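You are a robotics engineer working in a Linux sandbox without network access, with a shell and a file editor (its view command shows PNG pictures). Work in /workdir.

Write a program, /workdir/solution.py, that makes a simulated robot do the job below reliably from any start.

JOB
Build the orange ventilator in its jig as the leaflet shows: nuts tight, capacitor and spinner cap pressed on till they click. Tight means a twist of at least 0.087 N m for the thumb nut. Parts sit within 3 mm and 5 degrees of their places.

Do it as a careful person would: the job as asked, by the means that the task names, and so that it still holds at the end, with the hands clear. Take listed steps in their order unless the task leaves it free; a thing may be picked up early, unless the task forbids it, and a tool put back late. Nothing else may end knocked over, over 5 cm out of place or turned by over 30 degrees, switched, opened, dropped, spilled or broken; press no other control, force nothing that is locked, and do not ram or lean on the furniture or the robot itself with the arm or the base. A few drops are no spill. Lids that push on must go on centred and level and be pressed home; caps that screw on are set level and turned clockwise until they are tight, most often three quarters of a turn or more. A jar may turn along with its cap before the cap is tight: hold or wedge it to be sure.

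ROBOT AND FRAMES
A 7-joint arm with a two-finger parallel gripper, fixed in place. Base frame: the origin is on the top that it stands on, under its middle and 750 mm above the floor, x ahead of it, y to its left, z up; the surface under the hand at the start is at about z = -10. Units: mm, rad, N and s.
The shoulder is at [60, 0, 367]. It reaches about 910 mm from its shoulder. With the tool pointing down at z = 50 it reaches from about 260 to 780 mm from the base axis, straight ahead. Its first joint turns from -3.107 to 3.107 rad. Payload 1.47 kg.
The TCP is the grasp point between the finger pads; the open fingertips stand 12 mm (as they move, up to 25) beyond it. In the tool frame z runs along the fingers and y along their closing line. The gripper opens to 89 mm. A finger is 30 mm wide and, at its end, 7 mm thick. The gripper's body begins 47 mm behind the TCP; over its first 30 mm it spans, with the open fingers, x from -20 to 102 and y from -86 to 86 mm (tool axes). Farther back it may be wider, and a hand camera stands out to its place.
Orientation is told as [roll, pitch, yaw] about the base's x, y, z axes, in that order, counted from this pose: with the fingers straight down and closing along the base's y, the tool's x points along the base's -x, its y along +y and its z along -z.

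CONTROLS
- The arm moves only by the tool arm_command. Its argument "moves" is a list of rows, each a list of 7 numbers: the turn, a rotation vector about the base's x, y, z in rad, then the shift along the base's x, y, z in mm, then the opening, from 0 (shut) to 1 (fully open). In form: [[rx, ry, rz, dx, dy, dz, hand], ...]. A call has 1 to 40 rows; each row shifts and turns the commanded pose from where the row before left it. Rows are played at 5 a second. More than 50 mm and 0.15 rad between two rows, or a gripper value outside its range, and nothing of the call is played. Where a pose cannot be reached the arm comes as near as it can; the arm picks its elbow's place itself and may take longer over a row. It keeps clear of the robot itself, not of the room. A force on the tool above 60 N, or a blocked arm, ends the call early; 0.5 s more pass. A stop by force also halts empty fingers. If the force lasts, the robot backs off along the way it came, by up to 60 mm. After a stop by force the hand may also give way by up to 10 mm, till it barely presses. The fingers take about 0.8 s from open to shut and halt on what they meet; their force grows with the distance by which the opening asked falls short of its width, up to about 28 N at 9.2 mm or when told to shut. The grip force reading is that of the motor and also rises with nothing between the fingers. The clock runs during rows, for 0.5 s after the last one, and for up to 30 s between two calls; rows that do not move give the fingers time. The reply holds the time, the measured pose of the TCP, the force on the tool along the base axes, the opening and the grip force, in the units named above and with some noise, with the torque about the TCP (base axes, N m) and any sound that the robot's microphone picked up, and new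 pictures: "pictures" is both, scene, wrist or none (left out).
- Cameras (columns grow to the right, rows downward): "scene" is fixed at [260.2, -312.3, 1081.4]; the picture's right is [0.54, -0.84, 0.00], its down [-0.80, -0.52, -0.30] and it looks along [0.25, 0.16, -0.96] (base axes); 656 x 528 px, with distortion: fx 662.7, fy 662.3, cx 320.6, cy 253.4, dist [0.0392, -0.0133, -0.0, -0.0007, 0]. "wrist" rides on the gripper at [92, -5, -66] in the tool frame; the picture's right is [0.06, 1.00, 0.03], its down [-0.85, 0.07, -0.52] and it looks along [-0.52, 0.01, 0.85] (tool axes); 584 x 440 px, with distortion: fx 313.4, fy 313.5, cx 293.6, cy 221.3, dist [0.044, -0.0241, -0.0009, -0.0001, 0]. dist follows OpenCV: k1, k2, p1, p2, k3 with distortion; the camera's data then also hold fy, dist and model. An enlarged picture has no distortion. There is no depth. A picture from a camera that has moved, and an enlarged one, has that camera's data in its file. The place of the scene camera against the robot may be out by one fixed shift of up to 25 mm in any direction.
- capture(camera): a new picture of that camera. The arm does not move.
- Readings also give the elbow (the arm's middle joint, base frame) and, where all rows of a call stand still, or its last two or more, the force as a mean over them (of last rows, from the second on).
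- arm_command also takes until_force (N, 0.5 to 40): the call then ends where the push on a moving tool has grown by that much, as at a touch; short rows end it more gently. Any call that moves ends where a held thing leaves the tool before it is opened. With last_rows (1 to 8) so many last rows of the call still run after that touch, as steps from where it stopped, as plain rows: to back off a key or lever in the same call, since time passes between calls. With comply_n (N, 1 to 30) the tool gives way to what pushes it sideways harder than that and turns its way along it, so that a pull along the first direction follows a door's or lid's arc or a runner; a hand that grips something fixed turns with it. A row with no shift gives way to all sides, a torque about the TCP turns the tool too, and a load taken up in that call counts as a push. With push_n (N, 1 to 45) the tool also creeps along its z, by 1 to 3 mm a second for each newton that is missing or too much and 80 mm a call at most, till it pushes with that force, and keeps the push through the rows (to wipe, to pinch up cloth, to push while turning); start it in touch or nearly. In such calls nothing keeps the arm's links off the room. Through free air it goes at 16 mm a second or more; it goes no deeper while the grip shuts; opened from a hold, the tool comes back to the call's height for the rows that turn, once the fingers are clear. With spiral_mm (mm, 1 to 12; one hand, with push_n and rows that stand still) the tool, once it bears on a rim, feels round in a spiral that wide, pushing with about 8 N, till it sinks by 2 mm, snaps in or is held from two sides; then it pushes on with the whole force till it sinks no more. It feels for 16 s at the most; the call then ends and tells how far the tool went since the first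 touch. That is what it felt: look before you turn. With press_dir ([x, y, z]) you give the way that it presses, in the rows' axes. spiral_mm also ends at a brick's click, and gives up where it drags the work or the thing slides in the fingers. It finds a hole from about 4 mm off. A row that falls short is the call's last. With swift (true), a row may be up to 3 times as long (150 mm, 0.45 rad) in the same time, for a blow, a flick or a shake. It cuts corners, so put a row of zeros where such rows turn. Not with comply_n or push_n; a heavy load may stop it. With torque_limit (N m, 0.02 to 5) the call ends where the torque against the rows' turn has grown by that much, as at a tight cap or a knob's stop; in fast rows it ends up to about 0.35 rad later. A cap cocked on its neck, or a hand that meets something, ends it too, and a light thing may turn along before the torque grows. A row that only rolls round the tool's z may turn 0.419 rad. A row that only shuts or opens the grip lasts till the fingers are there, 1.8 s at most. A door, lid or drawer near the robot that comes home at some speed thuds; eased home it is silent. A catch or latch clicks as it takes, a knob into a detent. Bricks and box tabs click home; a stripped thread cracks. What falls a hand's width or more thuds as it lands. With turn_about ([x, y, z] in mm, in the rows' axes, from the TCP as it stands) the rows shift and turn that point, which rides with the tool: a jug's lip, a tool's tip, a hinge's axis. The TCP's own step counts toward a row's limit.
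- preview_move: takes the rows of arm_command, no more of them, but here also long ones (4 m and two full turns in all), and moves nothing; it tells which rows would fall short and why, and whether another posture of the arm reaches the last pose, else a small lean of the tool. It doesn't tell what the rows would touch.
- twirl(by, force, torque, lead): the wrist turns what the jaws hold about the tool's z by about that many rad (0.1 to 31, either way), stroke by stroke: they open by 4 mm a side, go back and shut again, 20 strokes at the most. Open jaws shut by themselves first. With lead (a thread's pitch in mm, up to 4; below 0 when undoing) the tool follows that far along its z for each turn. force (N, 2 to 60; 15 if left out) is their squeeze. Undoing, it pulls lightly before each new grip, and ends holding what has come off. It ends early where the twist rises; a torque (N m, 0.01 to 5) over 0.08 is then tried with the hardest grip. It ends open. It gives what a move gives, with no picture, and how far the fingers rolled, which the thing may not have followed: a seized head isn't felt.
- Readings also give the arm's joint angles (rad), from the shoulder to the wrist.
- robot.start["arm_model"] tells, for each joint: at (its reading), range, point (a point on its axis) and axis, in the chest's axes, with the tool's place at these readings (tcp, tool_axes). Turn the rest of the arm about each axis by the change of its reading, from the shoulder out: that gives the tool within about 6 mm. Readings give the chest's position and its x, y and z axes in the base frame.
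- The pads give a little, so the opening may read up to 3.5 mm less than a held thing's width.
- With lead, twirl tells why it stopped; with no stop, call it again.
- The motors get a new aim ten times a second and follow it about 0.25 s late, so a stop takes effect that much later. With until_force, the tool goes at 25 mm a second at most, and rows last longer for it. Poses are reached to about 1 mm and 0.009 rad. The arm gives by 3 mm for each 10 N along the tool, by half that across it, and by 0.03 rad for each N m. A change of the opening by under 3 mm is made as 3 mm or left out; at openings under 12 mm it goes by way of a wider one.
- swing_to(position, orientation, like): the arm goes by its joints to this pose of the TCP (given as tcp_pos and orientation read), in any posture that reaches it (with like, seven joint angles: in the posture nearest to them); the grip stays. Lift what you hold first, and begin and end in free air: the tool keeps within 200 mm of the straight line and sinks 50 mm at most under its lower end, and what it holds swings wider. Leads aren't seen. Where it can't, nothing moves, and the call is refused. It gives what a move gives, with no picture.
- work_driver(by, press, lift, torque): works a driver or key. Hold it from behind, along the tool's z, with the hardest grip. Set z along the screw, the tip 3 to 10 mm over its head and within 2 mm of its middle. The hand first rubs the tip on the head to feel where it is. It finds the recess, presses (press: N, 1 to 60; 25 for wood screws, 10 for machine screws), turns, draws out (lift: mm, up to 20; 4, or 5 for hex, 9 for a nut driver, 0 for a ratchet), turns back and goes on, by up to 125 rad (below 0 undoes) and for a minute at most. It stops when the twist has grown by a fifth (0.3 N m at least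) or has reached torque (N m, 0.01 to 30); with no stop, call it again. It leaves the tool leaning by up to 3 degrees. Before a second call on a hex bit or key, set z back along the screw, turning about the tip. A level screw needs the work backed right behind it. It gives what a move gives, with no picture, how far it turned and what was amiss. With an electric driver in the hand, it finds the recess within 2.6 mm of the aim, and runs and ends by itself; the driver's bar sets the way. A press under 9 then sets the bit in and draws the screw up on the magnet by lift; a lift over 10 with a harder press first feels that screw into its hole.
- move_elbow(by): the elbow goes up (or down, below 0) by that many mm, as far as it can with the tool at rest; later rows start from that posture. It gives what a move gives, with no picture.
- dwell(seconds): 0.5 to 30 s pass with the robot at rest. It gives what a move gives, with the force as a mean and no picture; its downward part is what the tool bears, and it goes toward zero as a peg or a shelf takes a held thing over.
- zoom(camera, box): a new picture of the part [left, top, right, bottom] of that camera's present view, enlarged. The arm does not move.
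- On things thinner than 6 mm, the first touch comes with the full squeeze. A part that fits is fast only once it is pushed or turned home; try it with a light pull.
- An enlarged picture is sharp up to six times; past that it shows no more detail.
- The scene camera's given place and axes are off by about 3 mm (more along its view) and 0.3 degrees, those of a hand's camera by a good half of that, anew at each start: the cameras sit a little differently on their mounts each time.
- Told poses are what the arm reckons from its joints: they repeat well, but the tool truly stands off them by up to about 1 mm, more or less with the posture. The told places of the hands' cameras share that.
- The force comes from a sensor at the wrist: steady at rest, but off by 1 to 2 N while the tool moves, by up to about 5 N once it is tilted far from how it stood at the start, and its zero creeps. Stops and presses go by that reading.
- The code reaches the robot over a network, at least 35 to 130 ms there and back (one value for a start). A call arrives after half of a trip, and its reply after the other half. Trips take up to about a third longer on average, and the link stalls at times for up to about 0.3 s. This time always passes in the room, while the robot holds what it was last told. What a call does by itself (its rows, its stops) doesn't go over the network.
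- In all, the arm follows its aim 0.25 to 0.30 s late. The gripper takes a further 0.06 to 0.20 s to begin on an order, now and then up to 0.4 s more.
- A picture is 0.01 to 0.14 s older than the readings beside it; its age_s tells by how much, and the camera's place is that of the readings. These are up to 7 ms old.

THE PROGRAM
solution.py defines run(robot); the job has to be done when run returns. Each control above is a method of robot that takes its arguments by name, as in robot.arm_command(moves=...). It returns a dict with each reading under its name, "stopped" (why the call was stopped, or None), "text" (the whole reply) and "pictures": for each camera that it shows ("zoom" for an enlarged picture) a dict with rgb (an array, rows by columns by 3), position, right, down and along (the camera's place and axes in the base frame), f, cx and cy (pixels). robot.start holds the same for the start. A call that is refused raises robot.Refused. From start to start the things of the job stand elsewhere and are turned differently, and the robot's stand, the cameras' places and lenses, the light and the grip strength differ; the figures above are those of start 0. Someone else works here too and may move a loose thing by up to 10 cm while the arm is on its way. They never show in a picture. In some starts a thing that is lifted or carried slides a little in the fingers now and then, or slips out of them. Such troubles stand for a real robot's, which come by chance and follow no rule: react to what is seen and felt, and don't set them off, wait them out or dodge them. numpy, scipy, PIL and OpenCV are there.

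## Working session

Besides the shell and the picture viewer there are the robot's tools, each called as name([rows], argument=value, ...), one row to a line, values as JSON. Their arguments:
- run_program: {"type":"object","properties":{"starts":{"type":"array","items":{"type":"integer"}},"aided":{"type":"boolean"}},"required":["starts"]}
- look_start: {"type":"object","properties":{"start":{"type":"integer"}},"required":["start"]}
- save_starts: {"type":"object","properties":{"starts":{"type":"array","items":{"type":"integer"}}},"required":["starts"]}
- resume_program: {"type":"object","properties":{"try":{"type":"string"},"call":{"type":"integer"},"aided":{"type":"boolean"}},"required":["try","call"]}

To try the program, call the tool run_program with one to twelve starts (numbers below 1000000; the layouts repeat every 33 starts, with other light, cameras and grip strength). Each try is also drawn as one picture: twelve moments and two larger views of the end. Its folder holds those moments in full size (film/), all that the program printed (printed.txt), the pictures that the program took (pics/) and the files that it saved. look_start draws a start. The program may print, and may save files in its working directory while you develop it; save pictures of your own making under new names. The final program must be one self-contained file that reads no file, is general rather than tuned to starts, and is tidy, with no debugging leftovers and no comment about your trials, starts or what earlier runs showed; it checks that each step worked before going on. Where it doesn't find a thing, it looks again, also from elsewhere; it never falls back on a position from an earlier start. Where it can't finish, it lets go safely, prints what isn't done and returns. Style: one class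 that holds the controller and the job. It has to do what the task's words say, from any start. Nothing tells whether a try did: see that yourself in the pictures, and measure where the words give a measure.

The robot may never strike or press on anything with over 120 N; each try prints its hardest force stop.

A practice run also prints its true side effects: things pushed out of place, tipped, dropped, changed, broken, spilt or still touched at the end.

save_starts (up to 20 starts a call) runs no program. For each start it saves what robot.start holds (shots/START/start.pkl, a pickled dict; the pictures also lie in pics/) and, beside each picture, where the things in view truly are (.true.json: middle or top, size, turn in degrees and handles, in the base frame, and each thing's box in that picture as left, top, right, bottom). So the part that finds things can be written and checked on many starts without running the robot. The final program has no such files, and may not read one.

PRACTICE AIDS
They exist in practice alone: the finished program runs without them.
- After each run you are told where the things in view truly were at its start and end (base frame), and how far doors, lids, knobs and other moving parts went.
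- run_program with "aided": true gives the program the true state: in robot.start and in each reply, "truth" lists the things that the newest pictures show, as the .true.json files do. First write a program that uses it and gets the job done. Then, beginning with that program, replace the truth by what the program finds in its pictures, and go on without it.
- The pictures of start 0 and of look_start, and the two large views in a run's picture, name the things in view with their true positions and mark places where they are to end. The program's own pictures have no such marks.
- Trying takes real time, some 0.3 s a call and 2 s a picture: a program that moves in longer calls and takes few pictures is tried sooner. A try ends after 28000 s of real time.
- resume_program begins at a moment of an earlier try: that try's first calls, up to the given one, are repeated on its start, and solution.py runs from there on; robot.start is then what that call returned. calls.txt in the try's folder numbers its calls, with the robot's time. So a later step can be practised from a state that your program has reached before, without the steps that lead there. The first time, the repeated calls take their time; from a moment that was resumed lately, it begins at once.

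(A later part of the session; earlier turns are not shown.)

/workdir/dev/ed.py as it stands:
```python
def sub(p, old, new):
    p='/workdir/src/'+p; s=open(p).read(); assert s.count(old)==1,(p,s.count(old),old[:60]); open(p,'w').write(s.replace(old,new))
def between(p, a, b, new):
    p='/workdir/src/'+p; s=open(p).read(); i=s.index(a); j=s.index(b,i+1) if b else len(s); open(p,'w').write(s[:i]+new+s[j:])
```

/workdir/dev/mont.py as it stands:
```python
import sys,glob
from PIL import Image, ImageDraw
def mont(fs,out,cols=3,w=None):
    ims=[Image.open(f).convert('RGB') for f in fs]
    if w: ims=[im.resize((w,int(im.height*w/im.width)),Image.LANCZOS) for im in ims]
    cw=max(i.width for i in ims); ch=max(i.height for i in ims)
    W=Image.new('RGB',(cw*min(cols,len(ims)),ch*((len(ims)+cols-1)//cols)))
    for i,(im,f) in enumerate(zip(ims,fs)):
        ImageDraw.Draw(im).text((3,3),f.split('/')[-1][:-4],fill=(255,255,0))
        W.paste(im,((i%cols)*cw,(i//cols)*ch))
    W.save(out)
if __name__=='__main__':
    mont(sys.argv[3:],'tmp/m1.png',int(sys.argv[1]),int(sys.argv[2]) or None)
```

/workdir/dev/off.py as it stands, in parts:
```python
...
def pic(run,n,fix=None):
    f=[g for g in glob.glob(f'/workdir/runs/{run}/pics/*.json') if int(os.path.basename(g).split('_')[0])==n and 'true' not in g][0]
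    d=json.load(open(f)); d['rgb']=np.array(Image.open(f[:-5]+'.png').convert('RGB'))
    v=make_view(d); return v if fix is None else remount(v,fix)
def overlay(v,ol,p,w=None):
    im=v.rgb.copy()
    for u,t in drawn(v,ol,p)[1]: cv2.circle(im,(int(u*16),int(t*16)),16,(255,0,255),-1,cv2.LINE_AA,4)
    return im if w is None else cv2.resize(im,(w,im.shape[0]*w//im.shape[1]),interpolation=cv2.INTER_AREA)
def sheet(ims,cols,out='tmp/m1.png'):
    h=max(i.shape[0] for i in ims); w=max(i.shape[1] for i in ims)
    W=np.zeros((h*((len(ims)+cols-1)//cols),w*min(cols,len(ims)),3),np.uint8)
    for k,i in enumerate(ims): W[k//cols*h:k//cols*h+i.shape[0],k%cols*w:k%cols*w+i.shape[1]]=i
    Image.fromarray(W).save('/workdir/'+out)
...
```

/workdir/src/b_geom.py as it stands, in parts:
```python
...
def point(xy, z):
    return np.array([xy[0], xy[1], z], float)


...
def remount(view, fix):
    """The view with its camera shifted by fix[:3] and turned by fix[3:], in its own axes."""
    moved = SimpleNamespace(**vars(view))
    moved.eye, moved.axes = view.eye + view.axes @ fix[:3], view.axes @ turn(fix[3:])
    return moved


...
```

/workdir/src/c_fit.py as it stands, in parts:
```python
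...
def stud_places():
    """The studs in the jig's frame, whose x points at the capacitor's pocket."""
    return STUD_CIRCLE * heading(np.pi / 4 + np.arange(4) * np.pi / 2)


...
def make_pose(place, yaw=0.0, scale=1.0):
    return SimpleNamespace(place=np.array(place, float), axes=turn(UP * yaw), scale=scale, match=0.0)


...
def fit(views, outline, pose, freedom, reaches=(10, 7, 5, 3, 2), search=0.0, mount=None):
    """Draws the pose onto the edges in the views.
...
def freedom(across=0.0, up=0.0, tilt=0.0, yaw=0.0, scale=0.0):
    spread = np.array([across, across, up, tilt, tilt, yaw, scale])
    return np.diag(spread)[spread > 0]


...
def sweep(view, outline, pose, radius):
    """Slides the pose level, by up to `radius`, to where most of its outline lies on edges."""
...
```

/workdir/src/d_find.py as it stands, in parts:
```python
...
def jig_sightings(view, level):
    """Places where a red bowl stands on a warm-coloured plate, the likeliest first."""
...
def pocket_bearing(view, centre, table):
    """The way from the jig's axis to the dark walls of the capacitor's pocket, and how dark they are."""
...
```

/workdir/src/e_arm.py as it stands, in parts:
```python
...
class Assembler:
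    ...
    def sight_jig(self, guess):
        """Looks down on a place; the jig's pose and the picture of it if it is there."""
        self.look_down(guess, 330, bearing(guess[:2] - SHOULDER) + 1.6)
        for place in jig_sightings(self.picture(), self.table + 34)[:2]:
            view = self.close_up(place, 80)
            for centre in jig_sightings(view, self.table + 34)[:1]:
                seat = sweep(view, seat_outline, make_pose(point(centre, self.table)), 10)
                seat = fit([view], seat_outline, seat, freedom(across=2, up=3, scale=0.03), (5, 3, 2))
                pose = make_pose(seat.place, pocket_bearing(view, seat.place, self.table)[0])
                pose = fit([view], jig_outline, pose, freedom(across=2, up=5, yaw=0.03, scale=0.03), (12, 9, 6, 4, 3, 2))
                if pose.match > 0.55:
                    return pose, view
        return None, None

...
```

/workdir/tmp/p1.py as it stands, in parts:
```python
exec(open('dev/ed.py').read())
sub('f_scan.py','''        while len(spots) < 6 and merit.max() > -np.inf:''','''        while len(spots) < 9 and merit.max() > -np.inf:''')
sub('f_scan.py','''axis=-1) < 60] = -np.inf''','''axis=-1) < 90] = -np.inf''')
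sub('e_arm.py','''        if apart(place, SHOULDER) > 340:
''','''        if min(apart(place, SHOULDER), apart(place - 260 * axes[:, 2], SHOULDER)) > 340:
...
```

run_program(starts=[26,27,28,29,30,31,32,54,56,58])

```text
start 26: the program ran to its end; ended at 1541 s after 564 calls; force stops 0; side effects: none; picture: runs/059_start26/film.png
truly, at the start (base frame, mm): bronze bush middle [740.0, -203.0, -1.0], turned 145.0 degrees; bronze bush middle [605.0, -340.0, -1.0], turned 43.0 degrees; wound stator middle [433.0, -62.0, 10.0], turned -77.0 degrees; motor rotor middle [287.0, -87.0, 51.0], turned 118.0 degrees; nylon spacer middle [671.0, -87.0, -2.0], turned -69.0 degrees; front shell middle [519.0, 30.0, 15.0], turned -45.0 degrees; black grommet middle [488.0, -411.0, -3.0], turned 87.0 degrees; black grommet middle [555.0, -331.0, -3.0], turned -5.0 degrees; black grommet middle [701.0, -434.0, -3.0], turned 146.0 degrees; black grommet middle [384.0, -195.0, -3.0], turned -16.0 degrees; fan impeller middle [788.0, -299.0, 3.0], turned 40.0 degrees; thumb nut middle [630.0, -291.0, -2.0], turned 26.0 degrees; thumb nut middle [659.0, -31.0, -2.0], turned 68.0 degrees; thumb nut middle [723.0, -100.0, -2.0], turned -144.0 degrees; thumb nut middle [468.0, -281.0, -2.0], turned 6.0 degrees; run capacitor middle [655.0, -398.0, 1.0], turned 49.0 degrees
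truly, at the end (base frame, mm): wound stator middle [551.0, -155.0, 38.0], turned -29.0 degrees; motor rotor middle [551.0, -155.0, 73.0], turned 121.0 degrees; front shell middle [552.0, -155.0, 64.0], turned -42.0 degrees; black grommet middle [554.0, -206.0, 79.0], turned -19.0 degrees; fan impeller middle [552.0, -162.0, 112.0], turned -28.0 degrees; thumb nut middle [554.0, -207.0, 89.0], turned 20.0 degrees; thumb nut middle [499.0, -157.0, 89.0], turned 152.0 degrees; run capacitor middle [513.0, -197.0, 36.0], turned 138.0 degrees; spinner cap middle [551.0, -155.0, 133.0], turned 46.0 degrees; rear shell middle [544.0, -162.0, 49.0], turned -42.0 degrees; leaflet middle [748.0, 63.0, 135.0], turned -42.0 degrees
The ventilator is built.

start 27: the program ran to its end; ended at 1617 s after 552 calls; force stops 0; side effects: none; picture: runs/059_start27/film.png
truly, at the start (base frame, mm): bronze bush middle [317.0, 277.0, 0.0], turned -118.0 degrees; bronze bush middle [544.0, 206.0, 0.0], turned -113.0 degrees; wound stator middle [258.0, 138.0, 11.0], turned -68.0 degrees; motor rotor middle [173.0, 260.0, 52.0], turned 58.0 degrees; nylon spacer middle [620.0, 163.0, -1.0], turned 33.0 degrees; front shell middle [310.0, 358.0, 16.0], turned 25.0 degrees; black grommet middle [770.0, 40.0, -2.0], turned 80.0 degrees; black grommet middle [356.0, 89.0, -2.0], turned 95.0 degrees; black grommet middle [359.0, 163.0, -2.0], turned -151.0 degrees; black grommet middle [364.0, 215.0, -2.0], turned -115.0 degrees; fan impeller middle [687.0, 298.0, 4.0], turned 28.0 degrees; thumb nut middle [505.0, 169.0, -1.0], turned -99.0 degrees; thumb nut middle [567.0, 407.0, -1.0], turned -172.0 degrees; thumb nut middle [427.0, 64.0, -1.0], turned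 -7.0 degrees; thumb nut middle [419.0, 372.0, -1.0], turned -23.0 degrees; run capacitor middle [550.0, 351.0, 2.0], turned -166.0 degrees
truly, at the end (base frame, mm): wound stator middle [454.0, 282.0, 39.0], turned -12.0 degrees; motor rotor middle [454.0, 282.0, 74.0], turned 41.0 degrees; front shell middle [454.0, 282.0, 65.0], turned -3.0 degrees; black grommet middle [492.0, 317.0, 80.0], turned 77.0 degrees; black grommet middle [489.0, 243.0, 80.0], turned 166.0 degrees; black grommet middle [415.0, 247.0, 80.0], turned 112.0 degrees; fan impeller middle [457.0, 288.0, 113.0], turned 119.0 degrees; thumb nut middle [415.0, 247.0, 91.0], turned -157.0 degrees; thumb nut middle [492.0, 316.0, 91.0], turned 99.0 degrees; thumb nut middle [489.0, 243.0, 91.0], turned -167.0 degrees; run capacitor middle [451.0, 225.0, 37.0], turned 177.0 degrees; spinner cap middle [454.0, 282.0, 135.0], turned 159.0 degrees; rear shell middle [453.0, 272.0, 50.0], turned -3.0 degrees; leaflet middle [435.0, 576.0, 134.0], turned -2.0 degrees
The ventilator is built.

start 28: the program ran to its end; ended at 1463 s after 596 calls; force stops 0; side effects: none; picture: runs/059_start28/film.png
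truly, at the start (base frame, mm): bronze bush middle [248.0, 29.0, -2.0], turned 163.0 degrees; bronze bush middle [655.0, -395.0, -2.0], turned 149.0 degrees; wound stator middle [329.0, 287.0, 10.0], turned 171.0 degrees; motor rotor middle [413.0, 19.0, 51.0], turned 97.0 degrees; nylon spacer middle [617.0, -225.0, -3.0], turned -10.0 degrees; front shell middle [497.0, 86.0, 15.0], turned -36.0 degrees; black grommet middle [455.0, -26.0, -4.0], turned 140.0 degrees; black grommet middle [369.0, -48.0, -4.0], turned -115.0 degrees; black grommet middle [713.0, -291.0, -4.0], turned 1.0 degrees; black grommet middle [700.0, -367.0, -4.0], turned -112.0 degrees; fan impeller middle [781.0, -162.0, 2.0], turned -15.0 degrees; thumb nut middle [450.0, 213.0, -2.0], turned 44.0 degrees; thumb nut middle [514.0, -246.0, -2.0], turned -166.0 degrees; thumb nut middle [485.0, -327.0, -2.0], turned -105.0 degrees; thumb nut middle [421.0, -179.0, -2.0], turned -103.0 degrees; run capacitor middle [431.0, -132.0, 0.0], turned -21.0 degrees
truly, at the end (base frame, mm): motor rotor middle [550.0, -70.0, 73.0], turned 87.0 degrees; front shell middle [550.0, -70.0, 64.0], turned -130.0 degrees; black grommet middle [497.0, -74.0, 79.0], turned -64.0 degrees; fan impeller middle [556.0, -73.0, 113.0], turned 21.0 degrees; thumb nut middle [545.0, -17.0, 90.0], turned -30.0 degrees; thumb nut middle [497.0, -75.0, 90.0], turned -108.0 degrees; run capacitor middle [513.0, -114.0, 36.0], turned 140.0 degrees; spinner cap middle [550.0, -70.0, 134.0], turned 47.0 degrees; rear shell middle [543.0, -77.0, 49.0], turned -40.0 degrees; leaflet middle [716.0, 172.0, 118.0], turned -40.0 degrees
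The ventilator is built.

start 29: the program ran to its end; ended at 334 s after 187 calls; force stops 0; side effects: none; picture: runs/059_start29/film.png
truly, at the start (base frame, mm): bronze bush middle [321.0, 448.0, 6.0], turned -170.0 degrees; bronze bush middle [-4.0, 307.0, 6.0], turned -81.0 degrees; wound stator middle [218.0, 85.0, 18.0], turned -163.0 degrees; motor rotor middle [175.0, 286.0, 62.0], turned -124.0 degrees; nylon spacer middle [314.0, 414.0, 5.0], turned 159.0 degrees; front shell middle [158.0, 384.0, 24.0], turned 175.0 degrees; black grommet middle [552.0, 273.0, 4.0], turned 62.0 degrees; black grommet middle [249.0, 367.0, 4.0], turned -131.0 degrees; black grommet middle [486.0, 141.0, 4.0], turned 86.0 degrees; black grommet middle [409.0, 391.0, 4.0], turned 98.0 degrees; fan impeller middle [519.0, 406.0, 10.0], turned 11.0 degrees; thumb nut middle [101.0, 268.0, 6.0], turned -83.0 degrees; thumb nut middle [677.0, 227.0, 6.0], turned -16.0 degrees; thumb nut middle [444.0, 17.0, 6.0], turned -155.0 degrees; thumb nut middle [364.0, 444.0, 6.0], turned 39.0 degrees; run capacitor middle [403.0, 142.0, 8.0], turned 52.0 degrees
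truly, at the end (base frame, mm): bronze bush middle [321.0, 448.0, 6.0], turned -170.0 degrees; wound stator middle [218.0, 85.0, 18.0], turned -163.0 degrees; motor rotor middle [175.0, 286.0, 62.0], turned -124.0 degrees; nylon spacer middle [314.0, 414.0, 5.0], turned 159.0 degrees; front shell middle [158.0, 384.0, 24.0], turned 175.0 degrees; black grommet middle [552.0, 273.0, 4.0], turned 62.0 degrees; black grommet middle [249.0, 367.0, 4.0], turned -131.0 degrees; black grommet middle [486.0, 141.0, 4.0], turned 86.0 degrees; black grommet middle [409.0, 391.0, 4.0], turned 98.0 degrees; fan impeller middle [519.0, 406.0, 10.0], turned 11.0 degrees; thumb nut middle [101.0, 268.0, 6.0], turned -83.0 degrees; thumb nut middle [677.0, 227.0, 6.0], turned -16.0 degrees; thumb nut middle [444.0, 17.0, 6.0], turned -155.0 degrees; thumb nut middle [364.0, 444.0, 6.0], turned 39.0 degrees; run capacitor middle [403.0, 142.0, 8.0], turned 52.0 degrees; spinner cap middle [314.0, 110.0, 11.0], turned 135.0 degrees
Trying again: the views of the jig do not agree.
Trying again: the views of the jig do not agree.
Trying again: the views of the jig do not agree.
Trying again: the views of the jig do not agree.
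Trying again: the views of the jig do not agree.
Trying again: the views of the jig do not agree.
Trying again: the views of the jig do not agree.
Stopped: the views of the jig do not agree. Not done: capacitor, bush, stator, rotor, spacer, bush, front shell, grommet, grommet, grommet, grommet, nut, nut, nut, nut, impeller, cap.

start 30: the program ran to its end; ended at 1672 s after 619 calls; force stops 0; side effects: none; picture: runs/059_start30/film.png
truly, at the start (base frame, mm): bronze bush middle [484.0, -306.0, 0.0], turned 24.0 degrees; bronze bush middle [486.0, -260.0, 0.0], turned -112.0 degrees; wound stator middle [339.0, 20.0, 11.0], turned 29.0 degrees; motor rotor middle [369.0, 184.0, 54.0], turned 94.0 degrees; nylon spacer middle [285.0, 237.0, -1.0], turned 107.0 degrees; front shell middle [483.0, 58.0, 17.0], turned 146.0 degrees; black grommet middle [481.0, -181.0, -2.0], turned -171.0 degrees; black grommet middle [312.0, -150.0, -2.0], turned -121.0 degrees; black grommet middle [632.0, -399.0, -2.0], turned 85.0 degrees; black grommet middle [467.0, -229.0, -2.0], turned 32.0 degrees; fan impeller middle [615.0, -207.0, 3.0], turned -45.0 degrees; thumb nut middle [564.0, -355.0, -1.0], turned -55.0 degrees; thumb nut middle [328.0, -107.0, -1.0], turned -24.0 degrees; thumb nut middle [379.0, -203.0, -1.0], turned -99.0 degrees; thumb nut middle [355.0, -446.0, -1.0], turned -152.0 degrees; run capacitor middle [586.0, -23.0, 2.0], turned 77.0 degrees
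truly, at the end (base frame, mm): wound stator middle [450.0, -82.0, 40.0], turned 75.0 degrees; motor rotor middle [450.0, -82.0, 77.0], turned 46.0 degrees; front shell middle [450.0, -82.0, 68.0], turned 136.0 degrees; black grommet middle [504.0, -80.0, 83.0], turned -124.0 degrees; black grommet middle [448.0, -27.0, 83.0], turned -135.0 degrees; black grommet middle [395.0, -82.0, 83.0], turned 70.0 degrees; black grommet middle [450.0, -135.0, 83.0], turned 114.0 degrees; fan impeller middle [444.0, -84.0, 118.0], turned -103.0 degrees; thumb nut middle [449.0, -26.0, 95.0], turned -5.0 degrees; thumb nut middle [395.0, -82.0, 95.0], turned 116.0 degrees; thumb nut middle [505.0, -80.0, 95.0], turned -45.0 degrees; run capacitor middle [409.0, -124.0, 39.0], turned 136.0 degrees; spinner cap middle [450.0, -82.0, 141.0], turned -79.0 degrees; rear shell middle [443.0, -89.0, 52.0], turned -44.0 degrees; leaflet middle [654.0, 130.0, 134.0], turned -44.0 degrees; ring choke middle [677.0, -373.0, 0.0], turned -53.0 degrees
Trying again: the capacitor slipped out of the fingers.
Trying again: the grommet slipped out of the fingers.
The ventilator is built.

start 31: the program ran to its end; ended at 594 s after 475 calls; force stops 0; side effects: none; picture: runs/059_start31/film.png
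truly, at the start (base frame, mm): bronze bush middle [570.0, -401.0, 3.0], turned -33.0 degrees; bronze bush middle [397.0, -340.0, 3.0], turned -28.0 degrees; wound stator middle [212.0, 52.0, 15.0], turned 58.0 degrees; motor rotor middle [240.0, -155.0, 58.0], turned 36.0 degrees; nylon spacer middle [453.0, -364.0, 2.0], turned 174.0 degrees; front shell middle [419.0, 72.0, 20.0], turned -53.0 degrees; black grommet middle [342.0, -54.0, 1.0], turned -127.0 degrees; black grommet middle [314.0, -137.0, 1.0], turned 10.0 degrees; black grommet middle [176.0, -81.0, 1.0], turned -86.0 degrees; black grommet middle [473.0, -300.0, 1.0], turned -168.0 degrees; fan impeller middle [588.0, -232.0, 7.0], turned 43.0 degrees; thumb nut middle [630.0, -335.0, 3.0], turned -94.0 degrees; thumb nut middle [333.0, -249.0, 3.0], turned 105.0 degrees; thumb nut middle [357.0, 141.0, 3.0], turned -27.0 degrees; thumb nut middle [572.0, -446.0, 3.0], turned 52.0 degrees; run capacitor middle [265.0, -50.0, 5.0], turned 131.0 degrees
truly, at the end (base frame, mm): bronze bush middle [570.0, -401.0, 3.0], turned -33.0 degrees; bronze bush middle [397.0, -340.0, 3.0], turned -28.0 degrees; wound stator middle [212.0, 52.0, 15.0], turned 58.0 degrees; motor rotor middle [240.0, -155.0, 58.0], turned 36.0 degrees; nylon spacer middle [453.0, -364.0, 2.0], turned 174.0 degrees; front shell middle [419.0, 72.0, 20.0], turned -53.0 degrees; black grommet middle [342.0, -54.0, 1.0], turned -127.0 degrees; black grommet middle [314.0, -137.0, 1.0], turned 10.0 degrees; black grommet middle [473.0, -300.0, 1.0], turned -168.0 degrees; fan impeller middle [588.0, -232.0, 7.0], turned 43.0 degrees; thumb nut middle [630.0, -335.0, 3.0], turned -94.0 degrees; thumb nut middle [333.0, -249.0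, 3.0], turned 105.0 degrees; thumb nut middle [357.0, 141.0, 3.0], turned -27.0 degrees; thumb nut middle [572.0, -446.0, 3.0], turned 52.0 degrees; run capacitor middle [416.0, 158.0, 14.0], turned -38.0 degrees; spinner cap middle [580.0, -31.0, 8.0], turned 92.0 degrees
Trying again: the capacitor slipped out of the fingers.
Trying again: no view from above can be reached.
Trying again: no view from above can be reached.
Trying again: no view from above can be reached.
Trying again: no view from above can be reached.
Trying again: no view from above can be reached.
Trying again: no view from above can be reached.
Stopped: no view from above can be reached. Not done: capacitor, bush, stator, rotor, spacer, bush, front shell, grommet, grommet, grommet, grommet, nut, nut, nut, nut, impeller, cap.

start 32: the program ran to its end; ended at 1583 s after 616 calls; force stops 0; side effects: none; picture: runs/059_start32/film.png
truly, at the start (base frame, mm): bronze bush middle [408.0, 35.0, 5.0], turned 127.0 degrees; bronze bush middle [291.0, 188.0, 5.0], turned -47.0 degrees; wound stator middle [286.0, -185.0, 16.0], turned 25.0 degrees; motor rotor middle [291.0, 26.0, 56.0], turned 26.0 degrees; nylon spacer middle [365.0, 199.0, 4.0], turned 142.0 degrees; front shell middle [485.0, 113.0, 21.0], turned -23.0 degrees; black grommet middle [613.0, -6.0, 3.0], turned -59.0 degrees; black grommet middle [568.0, -249.0, 3.0], turned 82.0 degrees; black grommet middle [555.0, -323.0, 3.0], turned 60.0 degrees; black grommet middle [483.0, -191.0, 3.0], turned 54.0 degrees; fan impeller middle [692.0, -141.0, 8.0], turned -35.0 degrees; thumb nut middle [483.0, -272.0, 4.0], turned 111.0 degrees; thumb nut middle [437.0, -289.0, 4.0], turned -19.0 degrees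; thumb nut middle [514.0, -225.0, 4.0], turned -5.0 degrees; thumb nut middle [595.0, -270.0, 4.0], turned 129.0 degrees; run capacitor middle [599.0, 61.0, 6.0], turned -152.0 degrees
truly, at the end (base frame, mm): wound stator middle [514.0, -67.0, 43.0], turned 118.0 degrees; motor rotor middle [514.0, -67.0, 78.0], turned 14.0 degrees; front shell middle [514.0, -67.0, 70.0], turned -42.0 degrees; black grommet middle [516.0, -119.0, 84.0], turned -114.0 degrees; black grommet middle [462.0, -69.0, 84.0], turned 92.0 degrees; black grommet middle [565.0, -65.0, 84.0], turned 87.0 degrees; fan impeller middle [519.0, -71.0, 117.0], turned 18.0 degrees; thumb nut middle [511.0, -15.0, 95.0], turned -87.0 degrees; thumb nut middle [462.0, -70.0, 95.0], turned 155.0 degrees; thumb nut middle [565.0, -65.0, 95.0], turned 126.0 degrees; run capacitor middle [475.0, -109.0, 42.0], turned 137.0 degrees; spinner cap middle [514.0, -67.0, 139.0], turned -106.0 degrees; rear shell middle [507.0, -75.0, 54.0], turned -42.0 degrees; leaflet middle [655.0, 205.0, 127.0], turned -40.0 degrees; ring choke middle [746.0, -347.0, 5.0], turned -26.0 degrees
The ventilator is built.

start 54: the program ran to its end; ended at 623 s after 345 calls; force stops 0; side effects: wm rotor is still touched; picture: runs/059_start54/film.png
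truly, at the start (base frame, mm): bronze bush middle [436.0, -220.0, 5.0], turned -20.0 degrees; bronze bush middle [565.0, 70.0, 5.0], turned -52.0 degrees; wound stator middle [374.0, 49.0, 16.0], turned -161.0 degrees; motor rotor middle [158.0, 190.0, 58.0], turned -15.0 degrees; nylon spacer middle [432.0, 220.0, 4.0], turned -135.0 degrees; front shell middle [478.0, 127.0, 22.0], turned -40.0 degrees; black grommet middle [297.0, -112.0, 3.0], turned -48.0 degrees; black grommet middle [453.0, -181.0, 3.0], turned -146.0 degrees; black grommet middle [589.0, -56.0, 3.0], turned -143.0 degrees; black grommet middle [444.0, -355.0, 3.0], turned 49.0 degrees; fan impeller middle [668.0, -120.0, 9.0], turned -56.0 degrees; thumb nut middle [543.0, -211.0, 4.0], turned -118.0 degrees; thumb nut middle [604.0, 20.0, 4.0], turned -10.0 degrees; thumb nut middle [745.0, -254.0, 4.0], turned -140.0 degrees; thumb nut middle [478.0, -274.0, 4.0], turned 150.0 degrees; run capacitor middle [244.0, 212.0, 7.0], turned 17.0 degrees
truly, at the end (base frame, mm): bronze bush middle [432.0, -233.0, 5.0], turned -18.0 degrees; bronze bush middle [475.0, -46.0, 26.0], turned 6.0 degrees; wound stator middle [476.0, -46.0, 45.0], turned -132.0 degrees; motor rotor middle [331.0, -222.0, 394.0], turned -135.0 degrees; nylon spacer middle [432.0, 220.0, 4.0], turned -135.0 degrees; front shell middle [478.0, 127.0, 22.0], turned -40.0 degrees; black grommet middle [297.0, -112.0, 3.0], turned -48.0 degrees; black grommet middle [453.0, -181.0, 3.0], turned -146.0 degrees; black grommet middle [589.0, -56.0, 3.0], turned -143.0 degrees; black grommet middle [444.0, -355.0, 3.0], turned 49.0 degrees; fan impeller middle [668.0, -120.0, 9.0], turned -56.0 degrees; thumb nut middle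 [543.0, -211.0, 4.0], turned -118.0 degrees; thumb nut middle [604.0, 20.0, 4.0], turned -10.0 degrees; thumb nut middle [745.0, -254.0, 4.0], turned -140.0 degrees; thumb nut middle [478.0, -274.0, 4.0], turned 150.0 degrees; run capacitor middle [434.0, -86.0, 43.0], turned 134.0 degrees
Trying again: the capacitor slipped out of the fingers.
Trying again: the bush slipped out of the fingers.
Trying again: the rotor does not go into its seat.
Trying again: the arm did not get where it was sent.
Trying again: the arm did not get where it was sent.
Trying again: the arm did not get where it was sent.
Trying again: the arm did not get where it was sent.
Trying again: the arm did not get where it was sent.
Trying again: the arm did not get where it was sent.
Stopped: the arm did not get where it was sent. Not done: rotor, spacer, bush, front shell, grommet, grommet, grommet, grommet, nut, nut, nut, nut, impeller, cap.
Trying again: the arm did not get where it was sent.
The hand is not clear: the arm did not get where it was sent.

start 56: the program ran to its end; ended at 825 s after 440 calls; force stops 0; side effects: none; picture: runs/059_start56/film.png
truly, at the start (base frame, mm): bronze bush middle [684.0, 478.0, -2.0], turned -52.0 degrees; bronze bush middle [606.0, 371.0, -2.0], turned 175.0 degrees; wound stator middle [296.0, 91.0, 10.0], turned -141.0 degrees; motor rotor middle [244.0, -9.0, 54.0], turned -43.0 degrees; nylon spacer middle [724.0, 254.0, -3.0], turned 165.0 degrees; front shell middle [224.0, 276.0, 16.0], turned 62.0 degrees; black grommet middle [639.0, 550.0, -4.0], turned -158.0 degrees; black grommet middle [552.0, 330.0, -4.0], turned -127.0 degrees; black grommet middle [630.0, 244.0, -4.0], turned -69.0 degrees; black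 grommet middle [558.0, 394.0, -4.0], turned -163.0 degrees; fan impeller middle [508.0, 544.0, 2.0], turned 61.0 degrees; thumb nut middle [504.0, 116.0, -2.0], turned -97.0 degrees; thumb nut middle [589.0, 228.0, -2.0], turned 155.0 degrees; thumb nut middle [505.0, 186.0, -2.0], turned -126.0 degrees; thumb nut middle [350.0, 41.0, -2.0], turned 51.0 degrees; run capacitor middle [597.0, 278.0, 0.0], turned 13.0 degrees
truly, at the end (base frame, mm): bronze bush middle [684.0, 478.0, -2.0], turned -52.0 degrees; wound stator middle [426.0, 320.0, 40.0], turned -107.0 degrees; motor rotor middle [427.0, 321.0, 77.0], turned -9.0 degrees; nylon spacer middle [620.0, 242.0, -3.0], turned 149.0 degrees; front shell middle [224.0, 276.0, 16.0], turned 62.0 degrees; black grommet middle [639.0, 550.0, -4.0], turned -158.0 degrees; black grommet middle [552.0, 330.0, -4.0], turned -127.0 degrees; black grommet middle [623.0, 225.0, -4.0], turned -66.0 degrees; black grommet middle [558.0, 394.0, -4.0], turned -163.0 degrees; fan impeller middle [508.0, 544.0, 2.0], turned 61.0 degrees; thumb nut middle [504.0, 116.0, -2.0], turned -97.0 degrees; thumb nut middle [589.0, 228.0, -2.0], turned 155.0 degrees; thumb nut middle [505.0, 186.0, -2.0], turned -126.0 degrees; thumb nut middle [350.0, 41.0, -2.0], turned 51.0 degrees; run capacitor middle [472.0, 280.0, 38.0], turned -131.0 degrees; spinner cap middle [444.0, 169.0, 3.0], turned -164.0 degrees
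Trying again: the spacer slipped out of the fingers.
Trying again: no view from above can be reached.
Trying again: no view from above can be reached.
Trying again: no view from above can be reached.
Trying again: the fingers met something over the spacer.
Trying again: the fingers met something over the spacer.
Trying again: the fingers met something over the spacer.
Stopped: the fingers met something over the spacer. Not done: spacer, bush, front shell, grommet, grommet, grommet, grommet, nut, nut, nut, nut, impeller, cap.

start 58: the program ran to its end; ended at 1542 s after 598 calls; force stops 0; side effects: none; picture: runs/059_start58/film.png
truly, at the start (base frame, mm): bronze bush middle [664.0, -92.0, 0.0], turned -92.0 degrees; bronze bush middle [220.0, -59.0, 0.0], turned -143.0 degrees; wound stator middle [333.0, -69.0, 12.0], turned -53.0 degrees; motor rotor middle [315.0, 143.0, 55.0], turned -55.0 degrees; nylon spacer middle [490.0, -293.0, -1.0], turned 165.0 degrees; front shell middle [498.0, 14.0, 17.0], turned -46.0 degrees; black grommet middle [626.0, -61.0, -2.0], turned 24.0 degrees; black grommet middle [694.0, -457.0, -2.0], turned -34.0 degrees; black grommet middle [564.0, -59.0, -2.0], turned 36.0 degrees; black grommet middle [412.0, -415.0, -2.0], turned -97.0 degrees; fan impeller middle [695.0, -268.0, 4.0], turned -54.0 degrees; thumb nut middle [599.0, -118.0, -1.0], turned 120.0 degrees; thumb nut middle [582.0, -346.0, -1.0], turned -5.0 degrees; thumb nut middle [604.0, -475.0, -1.0], turned -40.0 degrees; thumb nut middle [408.0, -334.0, -1.0], turned 74.0 degrees; run capacitor middle [244.0, -181.0, 2.0], turned -68.0 degrees
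truly, at the end (base frame, mm): wound stator middle [501.0, -157.0, 41.0], turned 8.0 degrees; motor rotor middle [501.0, -157.0, 78.0], turned -99.0 degrees; front shell middle [502.0, -157.0, 69.0], turned -43.0 degrees; black grommet middle [503.0, -211.0, 84.0], turned -31.0 degrees; fan impeller middle [499.0, -163.0, 120.0], turned -56.0 degrees; thumb nut middle [556.0, -154.0, 96.0], turned 124.0 degrees; thumb nut middle [503.0, -211.0, 96.0], turned 13.0 degrees; run capacitor middle [460.0, -200.0, 39.0], turned 137.0 degrees; spinner cap middle [501.0, -157.0, 142.0], turned 24.0 degrees; rear shell middle [494.0, -164.0, 53.0], turned -43.0 degrees; leaflet middle [701.0, 49.0, 116.0], turned -42.0 degrees; ring choke middle [784.0, -397.0, 0.0], turned 6.0 degrees
The ventilator is built.
```

```bash
cd /workdir; P=runs/059_start29/pics; ls $P | grep png | head -12 | tr '\n' ' '; python3 dev/mont.py 4 390 $P/000_scene.png $(ls $P/*.png | sed -n 3,9p); grep -n "def jig_sightings" -A42 src/d_find.py
```

```text
000_scene.png 000_wrist.png 008_wrist.png 009_zoom.png 014_zoom.png 020_zoom.png 025_zoom.png 030_zoom.png 037_wrist.png 038_zoom.png 043_zoom.png 048_zoom.png 22:def jig_sightings(view, level):
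23-    """Places where a red bowl stands on a warm-coloured plate, the likeliest first."""
24-    step = 2.0
25-    grid = level_grid([400, -100, level], 700, step)
26-    pixels = project(view, grid)
27-    tone, seen = sample(tones(view), pixels), in_frame(view, pixels)
28-    red, warm = np.clip((tone[..., 1] - 0.3) / 0.25, 0, 1) * seen, (tone[..., 1] > 0.05) * seen
29-
30-    def band(image, inner, outer):
31-        return (disc_mean(image, outer / step) * outer ** 2
32-                - disc_mean(image, inner / step) * inner ** 2) / (outer ** 2 - inner ** 2)
33-
34-    bowl = band(red, 17, 46)
35-    score = (bowl - 0.5 * disc_mean(red, 11 / step) + 0.5 * band(warm, 48, 60) - 0.5 * band(warm, 95, 130)
36-             - 0.5 * band(red, 50, 58)) * (bowl > 0.5)
37-    found = []
38-    while score.max() > 0.2 and len(found) < 3:
39-        place = grid[np.unravel_index(score.argmax(), score.shape)]
40-        found.append(place)
41-        score[np.linalg.norm(grid - place, axis=-1) < 70] = 0
42-    return found
43-
44-
45-def pocket_bearing(view, centre, table):
46-    """The way from the jig's axis to the dark walls of the capacitor's pocket, and how dark they are."""
47-    corners = [point((POCKET_OUT + a * 10, b * 18.8), POCKET_TOP - 2) for a, b in ((-1, -1), (1, -1), (1, 1), (-1, 1))]
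48-    walls = np.vstack([line(a, b, 12)[:, :3] for a, b in zip(corners, corners[1:] + corners[:1])])
49-    floor = point((POCKET_OUT, 0), POCKET_FLOOR) + (walls - walls.mean(0)) * 0.5
50-    angles = np.radians(np.arange(0.0, 360.0, 1.0))
51-    poses = [make_pose(point(centre, table), angle) for angle in angles]
52-    wall_tone, floor_tone = (sample(tones(view), project(view, np.array([placed(p, part) for p in poses])))
53-                             for part in (walls, floor))
54-    score = np.minimum(floor_tone[..., 1], 0.8).mean(1) + (floor_tone - wall_tone)[..., :2].sum(-1).mean(1)
55-    return angles[score.argmax()], float(score.max())
56-
57-
58-def finger_mask(view, tcp, axes, gap):
59-    """The pixels of a wrist picture that the fingers cover."""
60-    mask = np.zeros(view.rgb.shape[:2], np.uint8)
61-    low, high, _ = hand_boxes(gap, gap)
62-    for least, most in zip(low[-6:], high[-6:]):
63-        corners = block(least - 4, most + 4, 500) @ axes.T + tcp
64-        cv2.fillConvexPoly(mask, cv2.convexHull(np.int32(np.clip(project(view, corners), -3000, 3000))), 1)
```

View /workdir/tmp/m1.png

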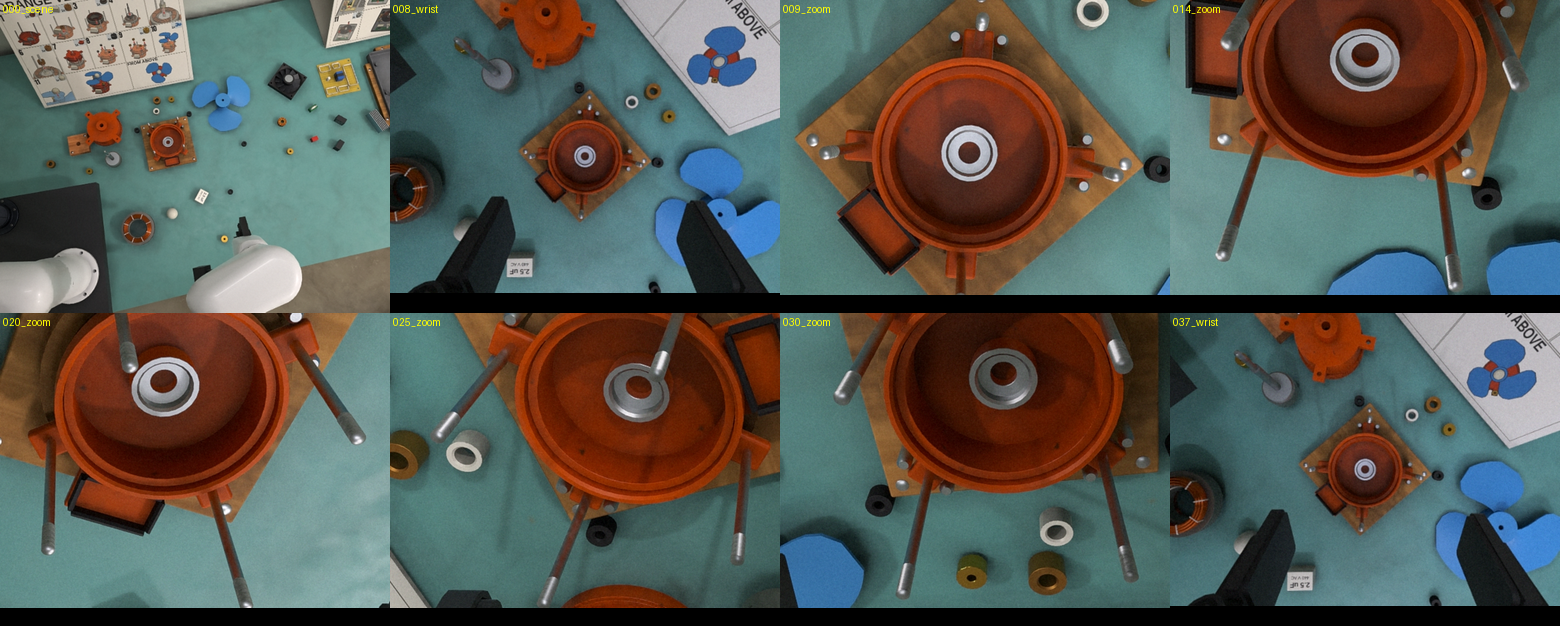

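```bash
cd /workdir && cat dev/off.py | head -40; sed -n 226,318p src/c_fit.py
```

```text
import sys,pickle,glob,os,types,numpy as np
src=''.join(open(f).read() for f in sorted(glob.glob('/workdir/src/*.py')))
exec(src)
np.set_printoptions(precision=2, suppress=True, linewidth=160)
def fake(s):
    st=pickle.load(open(f'/workdir/shots/{s}/start.pkl','rb'))
    return Assembler(types.SimpleNamespace(start=st))
import json
from PIL import Image
from scipy.optimize import least_squares
def pic(run,n,fix=None):
    f=[g for g in glob.glob(f'/workdir/runs/{run}/pics/*.json') if int(os.path.basename(g).split('_')[0])==n and 'true' not in g][0]
    d=json.load(open(f)); d['rgb']=np.array(Image.open(f[:-5]+'.png').convert('RGB'))
    v=make_view(d); return v if fix is None else remount(v,fix)
def overlay(v,ol,p,w=None):
    im=v.rgb.copy()
    for u,t in drawn(v,ol,p)[1]: cv2.circle(im,(int(u*16),int(t*16)),16,(255,0,255),-1,cv2.LINE_AA,4)
    return im if w is None else cv2.resize(im,(w,im.shape[0]*w//im.shape[1]),interpolation=cv2.INTER_AREA)
def sheet(ims,cols,out='tmp/m1.png'):
    h=max(i.shape[0] for i in ims); w=max(i.shape[1] for i in ims)
    W=np.zeros((h*((len(ims)+cols-1)//cols),w*min(cols,len(ims)),3),np.uint8)
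    for k,i in enumerate(ims): W[k//cols*h:k//cols*h+i.shape[0],k%cols*w:k%cols*w+i.shape[1]]=i
    Image.fromarray(W).save('/workdir/'+out)
def dims(views,make,d0,poses,sig=1.5,reaches=(14,10,7,5,3,2,2),yaw=False):
    d0=np.array(d0,float); n=len(d0); x=np.zeros(n+3*len(views))
    def st(x,i): return make(*(d0+x[:n])),shifted(poses[i],np.r_[x[n+3*i:n+3*i+2],0,0,0,x[n+3*i+2]*.02*yaw,0])
    for reach in reaches:
        M=[]
        for i,v in enumerate(views):
            ol,p=st(x,i); eye=(v.eye-p.place)@p.axes/p.scale
            e=ol(eye); px=project(v,placed(p,e[:,:3])); al=project(v,placed(p,e[:,:3]+.05*e[:,3:]))-px; nr=unit(al[:,::-1]*[1,-1]+1e-12)
            off,ok=edge_offsets(v,px,nr,reach); ok&=in_frame(v,px,2); M.append((eye,px+off[:,None]*nr,nr,ok))
        def res(x):
            R=[x/sig*.3]
            for i,(v,(eye,seen,nr,ok)) in enumerate(zip(views,M)):
                ol,p=st(x,i); e=ol(eye)
                R.append(((project(v,placed(p,e[:,:3]))-seen)*nr).sum(1)[ok] if len(e)==len(seen) else np.full(ok.sum(),50.))
            return np.concatenate(R)
        x=least_squares(res,x,loss='cauchy',f_scale=max(.6,reach/5),diff_step=None,x_scale=1).x
    print('dims',d0+x[:n],'shifts',x[n:].round(1),'inliers',(np.abs(res(x))<1.2).mean().round(2))
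# ---------------------------------------------------------------- fitting outlines to pictures

def make_pose(place, yaw=0.0, scale=1.0):
    return SimpleNamespace(place=np.array(place, float), axes=turn(UP * yaw), scale=scale, match=0.0)


def shifted(pose, step):
    """The pose after a shift step[:3], a turn step[3:6] and a growth step[6]."""
    return SimpleNamespace(place=pose.place + step[:3], axes=turn(step[3:6]) @ pose.axes,
                           scale=pose.scale + step[6], match=pose.match)


def swung(pose, pivot, vector):
    return shifted(pose, np.r_[(turn(vector) - np.eye(3)) @ (pose.place - pivot), vector, 0])


def placed(pose, local):
    return pose.place + pose.scale * np.asarray(local, float) @ pose.axes.T


def drawn(view, outline, pose):
    """The outline's points that this view shows: in the part's frame, as pixels, and their normals."""
    edges = outline((view.eye - pose.place) @ pose.axes / pose.scale)
    pixels = project(view, placed(pose, edges[:, :3]))
    along = project(view, placed(pose, edges[:, :3] + 0.05 * edges[:, 3:])) - pixels
    normals = unit(along[:, ::-1] * [1, -1] + 1e-12)
    keep = in_frame(view, pixels, 2)
    return edges[keep, :3], pixels[keep], normals[keep]


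def contrast(difference):
    """The strength of an edge; a change of hue counts for more than one of lightness."""
    return np.sqrt(np.square(difference) @ np.float32([1, 4, 4]))


def edge_offsets(view, pixels, normals, reach):
    """How far along each normal the likeliest edge lies, and whether there is one."""
    steps = np.arange(-reach - 1.5, reach + 1.51, 0.25)
    values = sample(tones(view), pixels[:, None] + steps[None, :, None] * normals[:, None])
    strength, steps = contrast(values[:, 10:] - values[:, :-10]), steps[5:-5]
    peak = (strength[:, 1:-1] >= strength[:, :-2]) & (strength[:, 1:-1] > strength[:, 2:])
    strength, steps = strength[:, 1:-1] * peak, steps[1:-1]
    best = (np.sqrt(strength) * np.exp(-0.5 * (steps / reach) ** 2)).argmax(1)
    return steps[best], strength[np.arange(len(best)), best] > 0.07


def fit(views, outline, pose, freedom, reaches=(10, 7, 5, 3, 2), search=0.0, mount=None):
    """Draws the pose onto the edges in the views.

    `freedom` holds the expected errors of the pose, a row of seven numbers (see `shifted`) for each.
    With `search`, each view is first swept that far. With `mount`, the expected errors of the
    camera's mount, a fix for these is found too.
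    """
    freedom = np.atleast_2d(np.array(freedom, float))
    count = len(freedom)

    def state(x):
        fix = None if mount is None else x[count:] * mount
        return shifted(pose, x[:count] @ freedom), views if fix is None else [remount(v, fix) for v in views], fix

    def errors(x, marks):
        now, cameras, _ = state(x)
        return np.concatenate([((project(camera, placed(now, local)) - seen) * normals).sum(1)
                               for camera, (local, seen, normals) in zip(cameras, marks)])

    for view in views:
        tones(view)
    x = np.zeros(count + (0 if mount is None else 6))
    match = 0.0
    for reach in reaches:
        now, cameras, _ = state(x)
        marks, total = [], 0
        for camera in cameras:
            start = sweep(camera, outline, now, search) if search and reach == reaches[0] else now
            local, pixels, normals = drawn(camera, outline, start)
            total += len(local)
            if len(local):
                offsets, found = edge_offsets(camera, pixels, normals, reach)
                local, pixels, normals = local[found], (pixels + offsets[:, None] * normals)[found], normals[found]
            marks.append((local, pixels, normals))
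        error = errors(x, marks)
        if len(error) < 8:
            match = 0.0
            break
        slopes = np.array([errors(x + 1e-3 * e, marks) - error for e in np.eye(len(x))]).T / 1e-3
        step = np.zeros(len(x))
        for slack in (16, 4, 2, 1, 1, 1, 1, 1):
            weight = 0.3 / (1 + ((error + slopes @ step) / (slack * max(0.5, reach / 5))) ** 2)
            step = -np.linalg.solve(slopes.T * weight @ slopes + np.eye(len(x)), slopes.T * weight @ error + x)
        x = x + step
        match = float((np.abs(errors(x, marks)) < 1.2).sum() / total)
    found, _, fix = state(x)
    found.match, found.fix = match, fix
```

```bash
cd /workdir && cat > tmp/j1.py <<'P'
exec(open('dev/off.py').read())
def top_pose(view, table=-6.0):
    centre=jig_sightings(view, table+34)[0]
    seat = sweep(view, seat_outline, make_pose(point(centre, table)), 10)
    seat = fit([view], seat_outline, seat, freedom(across=2, up=3, scale=0.03), (5, 3, 2))
    pose = make_pose(seat.place, pocket_bearing(view, seat.place, table)[0])
    return seat, fit([view], jig_outline, pose, freedom(across=2, up=5, yaw=0.03, scale=0.03), (12, 9, 6, 4, 3, 2))
run='059_start29'
V=[pic(run,k) for k in (9,14,20,25,30)]
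seat,p=top_pose(V[0]); print('seat',seat.place,seat.scale,seat.match,'top',p.place,p.scale,p.match)
j=fit(V, jig_outline, p, freedom(across=3, up=5, yaw=0.03, scale=0.03),(10, 9, 7, 5, 4, 3, 2, 2), search=12, mount=np.array([2, 2, 2, 0.003, 0.003, 0.003]))
print(j.place,j.scale,j.match,j.fix)
sheet([overlay(V[0],jig_outline,p,390)]+[overlay(remount(v,j.fix),jig_outline,j,390) for v in V[:3]],4)
P
python3 tmp/j1.py; grep -n "def sweep" -A18 src/c_fit.py
```

```text
seat [336.86 312.69  -6.14] 0.9957227249812977 0.5370370370370371 top [338.42 313.34  -7.22] 0.9824573532574185 0.6091549295774648
[336.36 312.2   -1.55] 0.9780756339144385 0.40709219858156026 [-0.27 -0.81 -0.03  0.   -0.   -0.  ]
344:def sweep(view, outline, pose, radius):
345-    """Slides the pose level, by up to `radius`, to where most of its outline lies on edges."""
346-    local, pixels, normals = drawn(view, outline, pose)
347-    if len(pixels) < 8:
348-        return SimpleNamespace(**{**vars(pose), "match": 0.0})
349-    middle = placed(pose, local.mean(0))
350-    span = int(min(radius * view.focal[0] / ((middle - view.eye) @ view.axes[:, 2]), 260)) + 2
351-    sectors = np.round(np.arctan2(normals[:, 1], normals[:, 0]) / np.pi * 8).astype(int) % 8
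352-    score = np.zeros((2 * span + 1, 2 * span + 1), np.float32)
353-    for sector in set(sectors):
354-        edge = np.pad(edge_map(view, sector), span)
355-        for u, v in np.round(pixels[sectors == sector]).astype(int):
356-            score += edge[v:v + 2 * span + 1, u:u + 2 * span + 1]
357-    v, u = np.unravel_index(score.argmax(), score.shape)
358-    shift = on_level(view, project(view, middle) + [u - span, v - span], middle[2]) - middle
359-    found = shifted(pose, np.r_[shift, 0, 0, 0, 0])
360-    found.match = float(score.max() / len(pixels))
361-    return found
362-
```

View /workdir/tmp/m1.png

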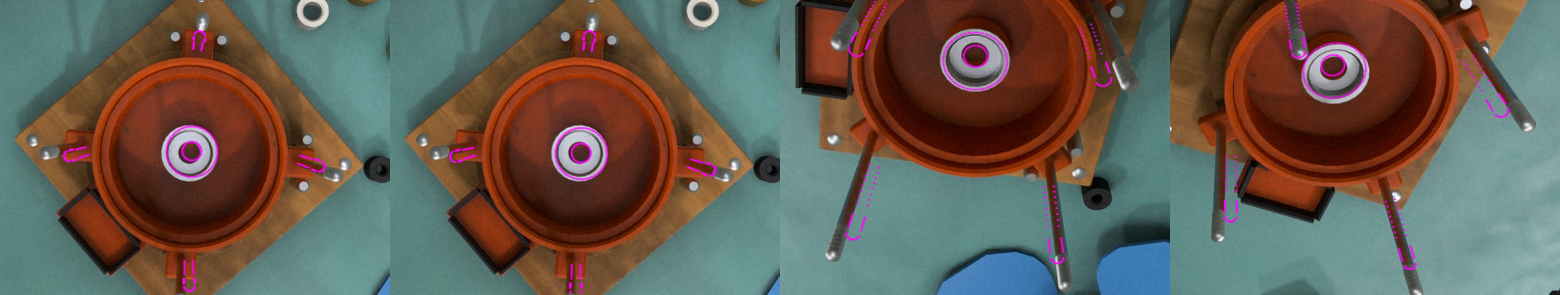

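```bash
cd /workdir && python3 - <<'P'
exec(open('dev/ed.py').read())
sub('e_arm.py', """                seat = sweep(view, seat_outline, make_pose(point(centre, self.table)), 10)
                seat = fit([view], seat_outline, seat, freedom(across=2, up=3, scale=0.03), (5, 3, 2))
                pose = make_pose(seat.place, pocket_bearing(view, seat.place, self.table)[0])
                pose = fit([view], jig_outline, pose, freedom(across=2, up=5, yaw=0.03, scale=0.03), (12, 9, 6, 4, 3, 2))
""", """                pose = max((jig_from_above(view, point(centre, self.table), scale) for scale in np.arange(0.94, 1.1, 0.03)),
                           key=lambda found: found.match)
""")
sub('d_find.py', """    return angles[score.argmax()], float(score.max())

""", """    return angles[score.argmax()]


def jig_from_above(view, place, scale):
    \"\"\"The jig's pose in a view from above, from a guess of its place and scale.\"\"\"
    seat = sweep(view, seat_outline, make_pose(place, scale=scale), 10)
    seat = fit([view], seat_outline, seat, freedom(across=2, up=3, scale=0.03), (5, 3, 2))
    pose = make_pose(seat.place, pocket_bearing(view, seat.place, place[2]), scale)
    return fit([view], jig_outline, pose, freedom(across=2, up=5, yaw=0.03, scale=0.03), (12, 9, 6, 4, 3, 2))

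""")
sub('d_find.py', "capacitor's pocket, and how dark they are.", "capacitor's pocket.")
P
grep -n "pocket_bearing" src/*.py; nproc; cat > tmp/j2.py <<'P'
exec(open('dev/off.py').read())
from multiprocessing import Pool
def one(run):
    try:
        Z=sorted(int(os.path.basename(f)[:-9]) for f in glob.glob(f'runs/{run}/pics/*_zoom.png'))[:5]
        V=[pic(run,k) for k in Z]
        c=jig_sightings(V[0],28)[0]
        ps=[jig_from_above(V[0],point(c,-6.),s) for s in np.arange(0.94,1.1,0.03)]
        p=max(ps,key=lambda p:p.match)
        j=fit(V, jig_outline, p, freedom(across=3, up=5, yaw=0.03, scale=0.03),(10, 9, 7, 5, 4, 3, 2, 2), search=12, mount=np.array([2, 2, 2, 0.003, 0.003, 0.003]))
        return f"{run[9:]}:{p.match:.2f}/{j.match:.2f}/{j.scale:.2f}"
    except Exception as e: return f'{run} {e!r}'
runs={}
for d in sorted(glob.glob('runs/*')):
    if int(d[5:8])>=32 and int(d[5:8]) not in (52,54,55,56,57) and glob.glob(d+'/pics/00[5-9]_zoom.png'): runs[d.split('start')[1]]=d[5:]
with Pool(4) as P: print(' '.join(P.map(one,list(runs.values()))))
P
OMP_NUM_THREADS=1 python3 tmp/j2.py
```

```text
src/d_find.py:45:def pocket_bearing(view, centre, table):
src/d_find.py:62:    pose = make_pose(seat.place, pocket_bearing(view, seat.place, place[2]), scale)
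2
0:0.97/0.91/1.01 8:0.96/0.90/1.04 1:0.93/0.81/1.01 2:0.89/0.78/1.01 3:0.92/0.87/1.01 4:0.94/0.91/1.04 5:0.93/0.77/0.98 6:0.93/0.92/0.99 7:0.93/0.83/1.05 9:0.97/0.88/1.01 10:0.94/0.91/0.98 11:0.90/0.81/1.01 12:0.95/0.86/1.05 18:0.97/0.92/0.98 13:0.96/0.88/1.03 15:0.93/0.90/1.01 16:0.95/0.88/0.98 17:0.93/0.88/1.03 19:0.96/0.92/1.03 34:0.88/0.82/1.02 35:0.94/0.92/1.00 38:0.92/0.70/0.98 47:0.94/0.83/1.03 50:0.93/0.86/1.04 52:0.95/0.92/1.02 33:0.93/0.84/1.00 36:0.91/0.91/1.01 41:0.90/0.89/1.04 48:0.94/0.84/1.01 49:0.92/0.92/0.98 37:0.95/0.91/1.04 39:0.94/0.89/0.99 40:0.93/0.90/1.05 42:0.92/0.90/1.00 43:0.93/0.91/0.98 44:0.94/0.90/1.01 46:0.93/0.87/1.03 20:0.94/0.92/1.02 21:0.91/0.86/1.00 22:0.92/0.84/0.98 23:0.93/0.92/1.04 24:0.94/0.90/1.01 25:0.95/0.92/1.03 55:0.93/0.79/0.98 53:0.94/0.90/1.02 76:0.95/0.88/0.98 88:0.95/0.91/0.98 26:0.92/0.82/0.98 27:0.90/0.79/0.98 28:0.95/0.83/0.99 29:0.91/0.85/1.05 30:0.91/0.81/1.03 31:0.95/0.93/1.04 32:0.95/0.89/0.97 54:0.93/0.73/1.01 56:0.96/0.89/1.05 58:0.93/0.90/1.04
```

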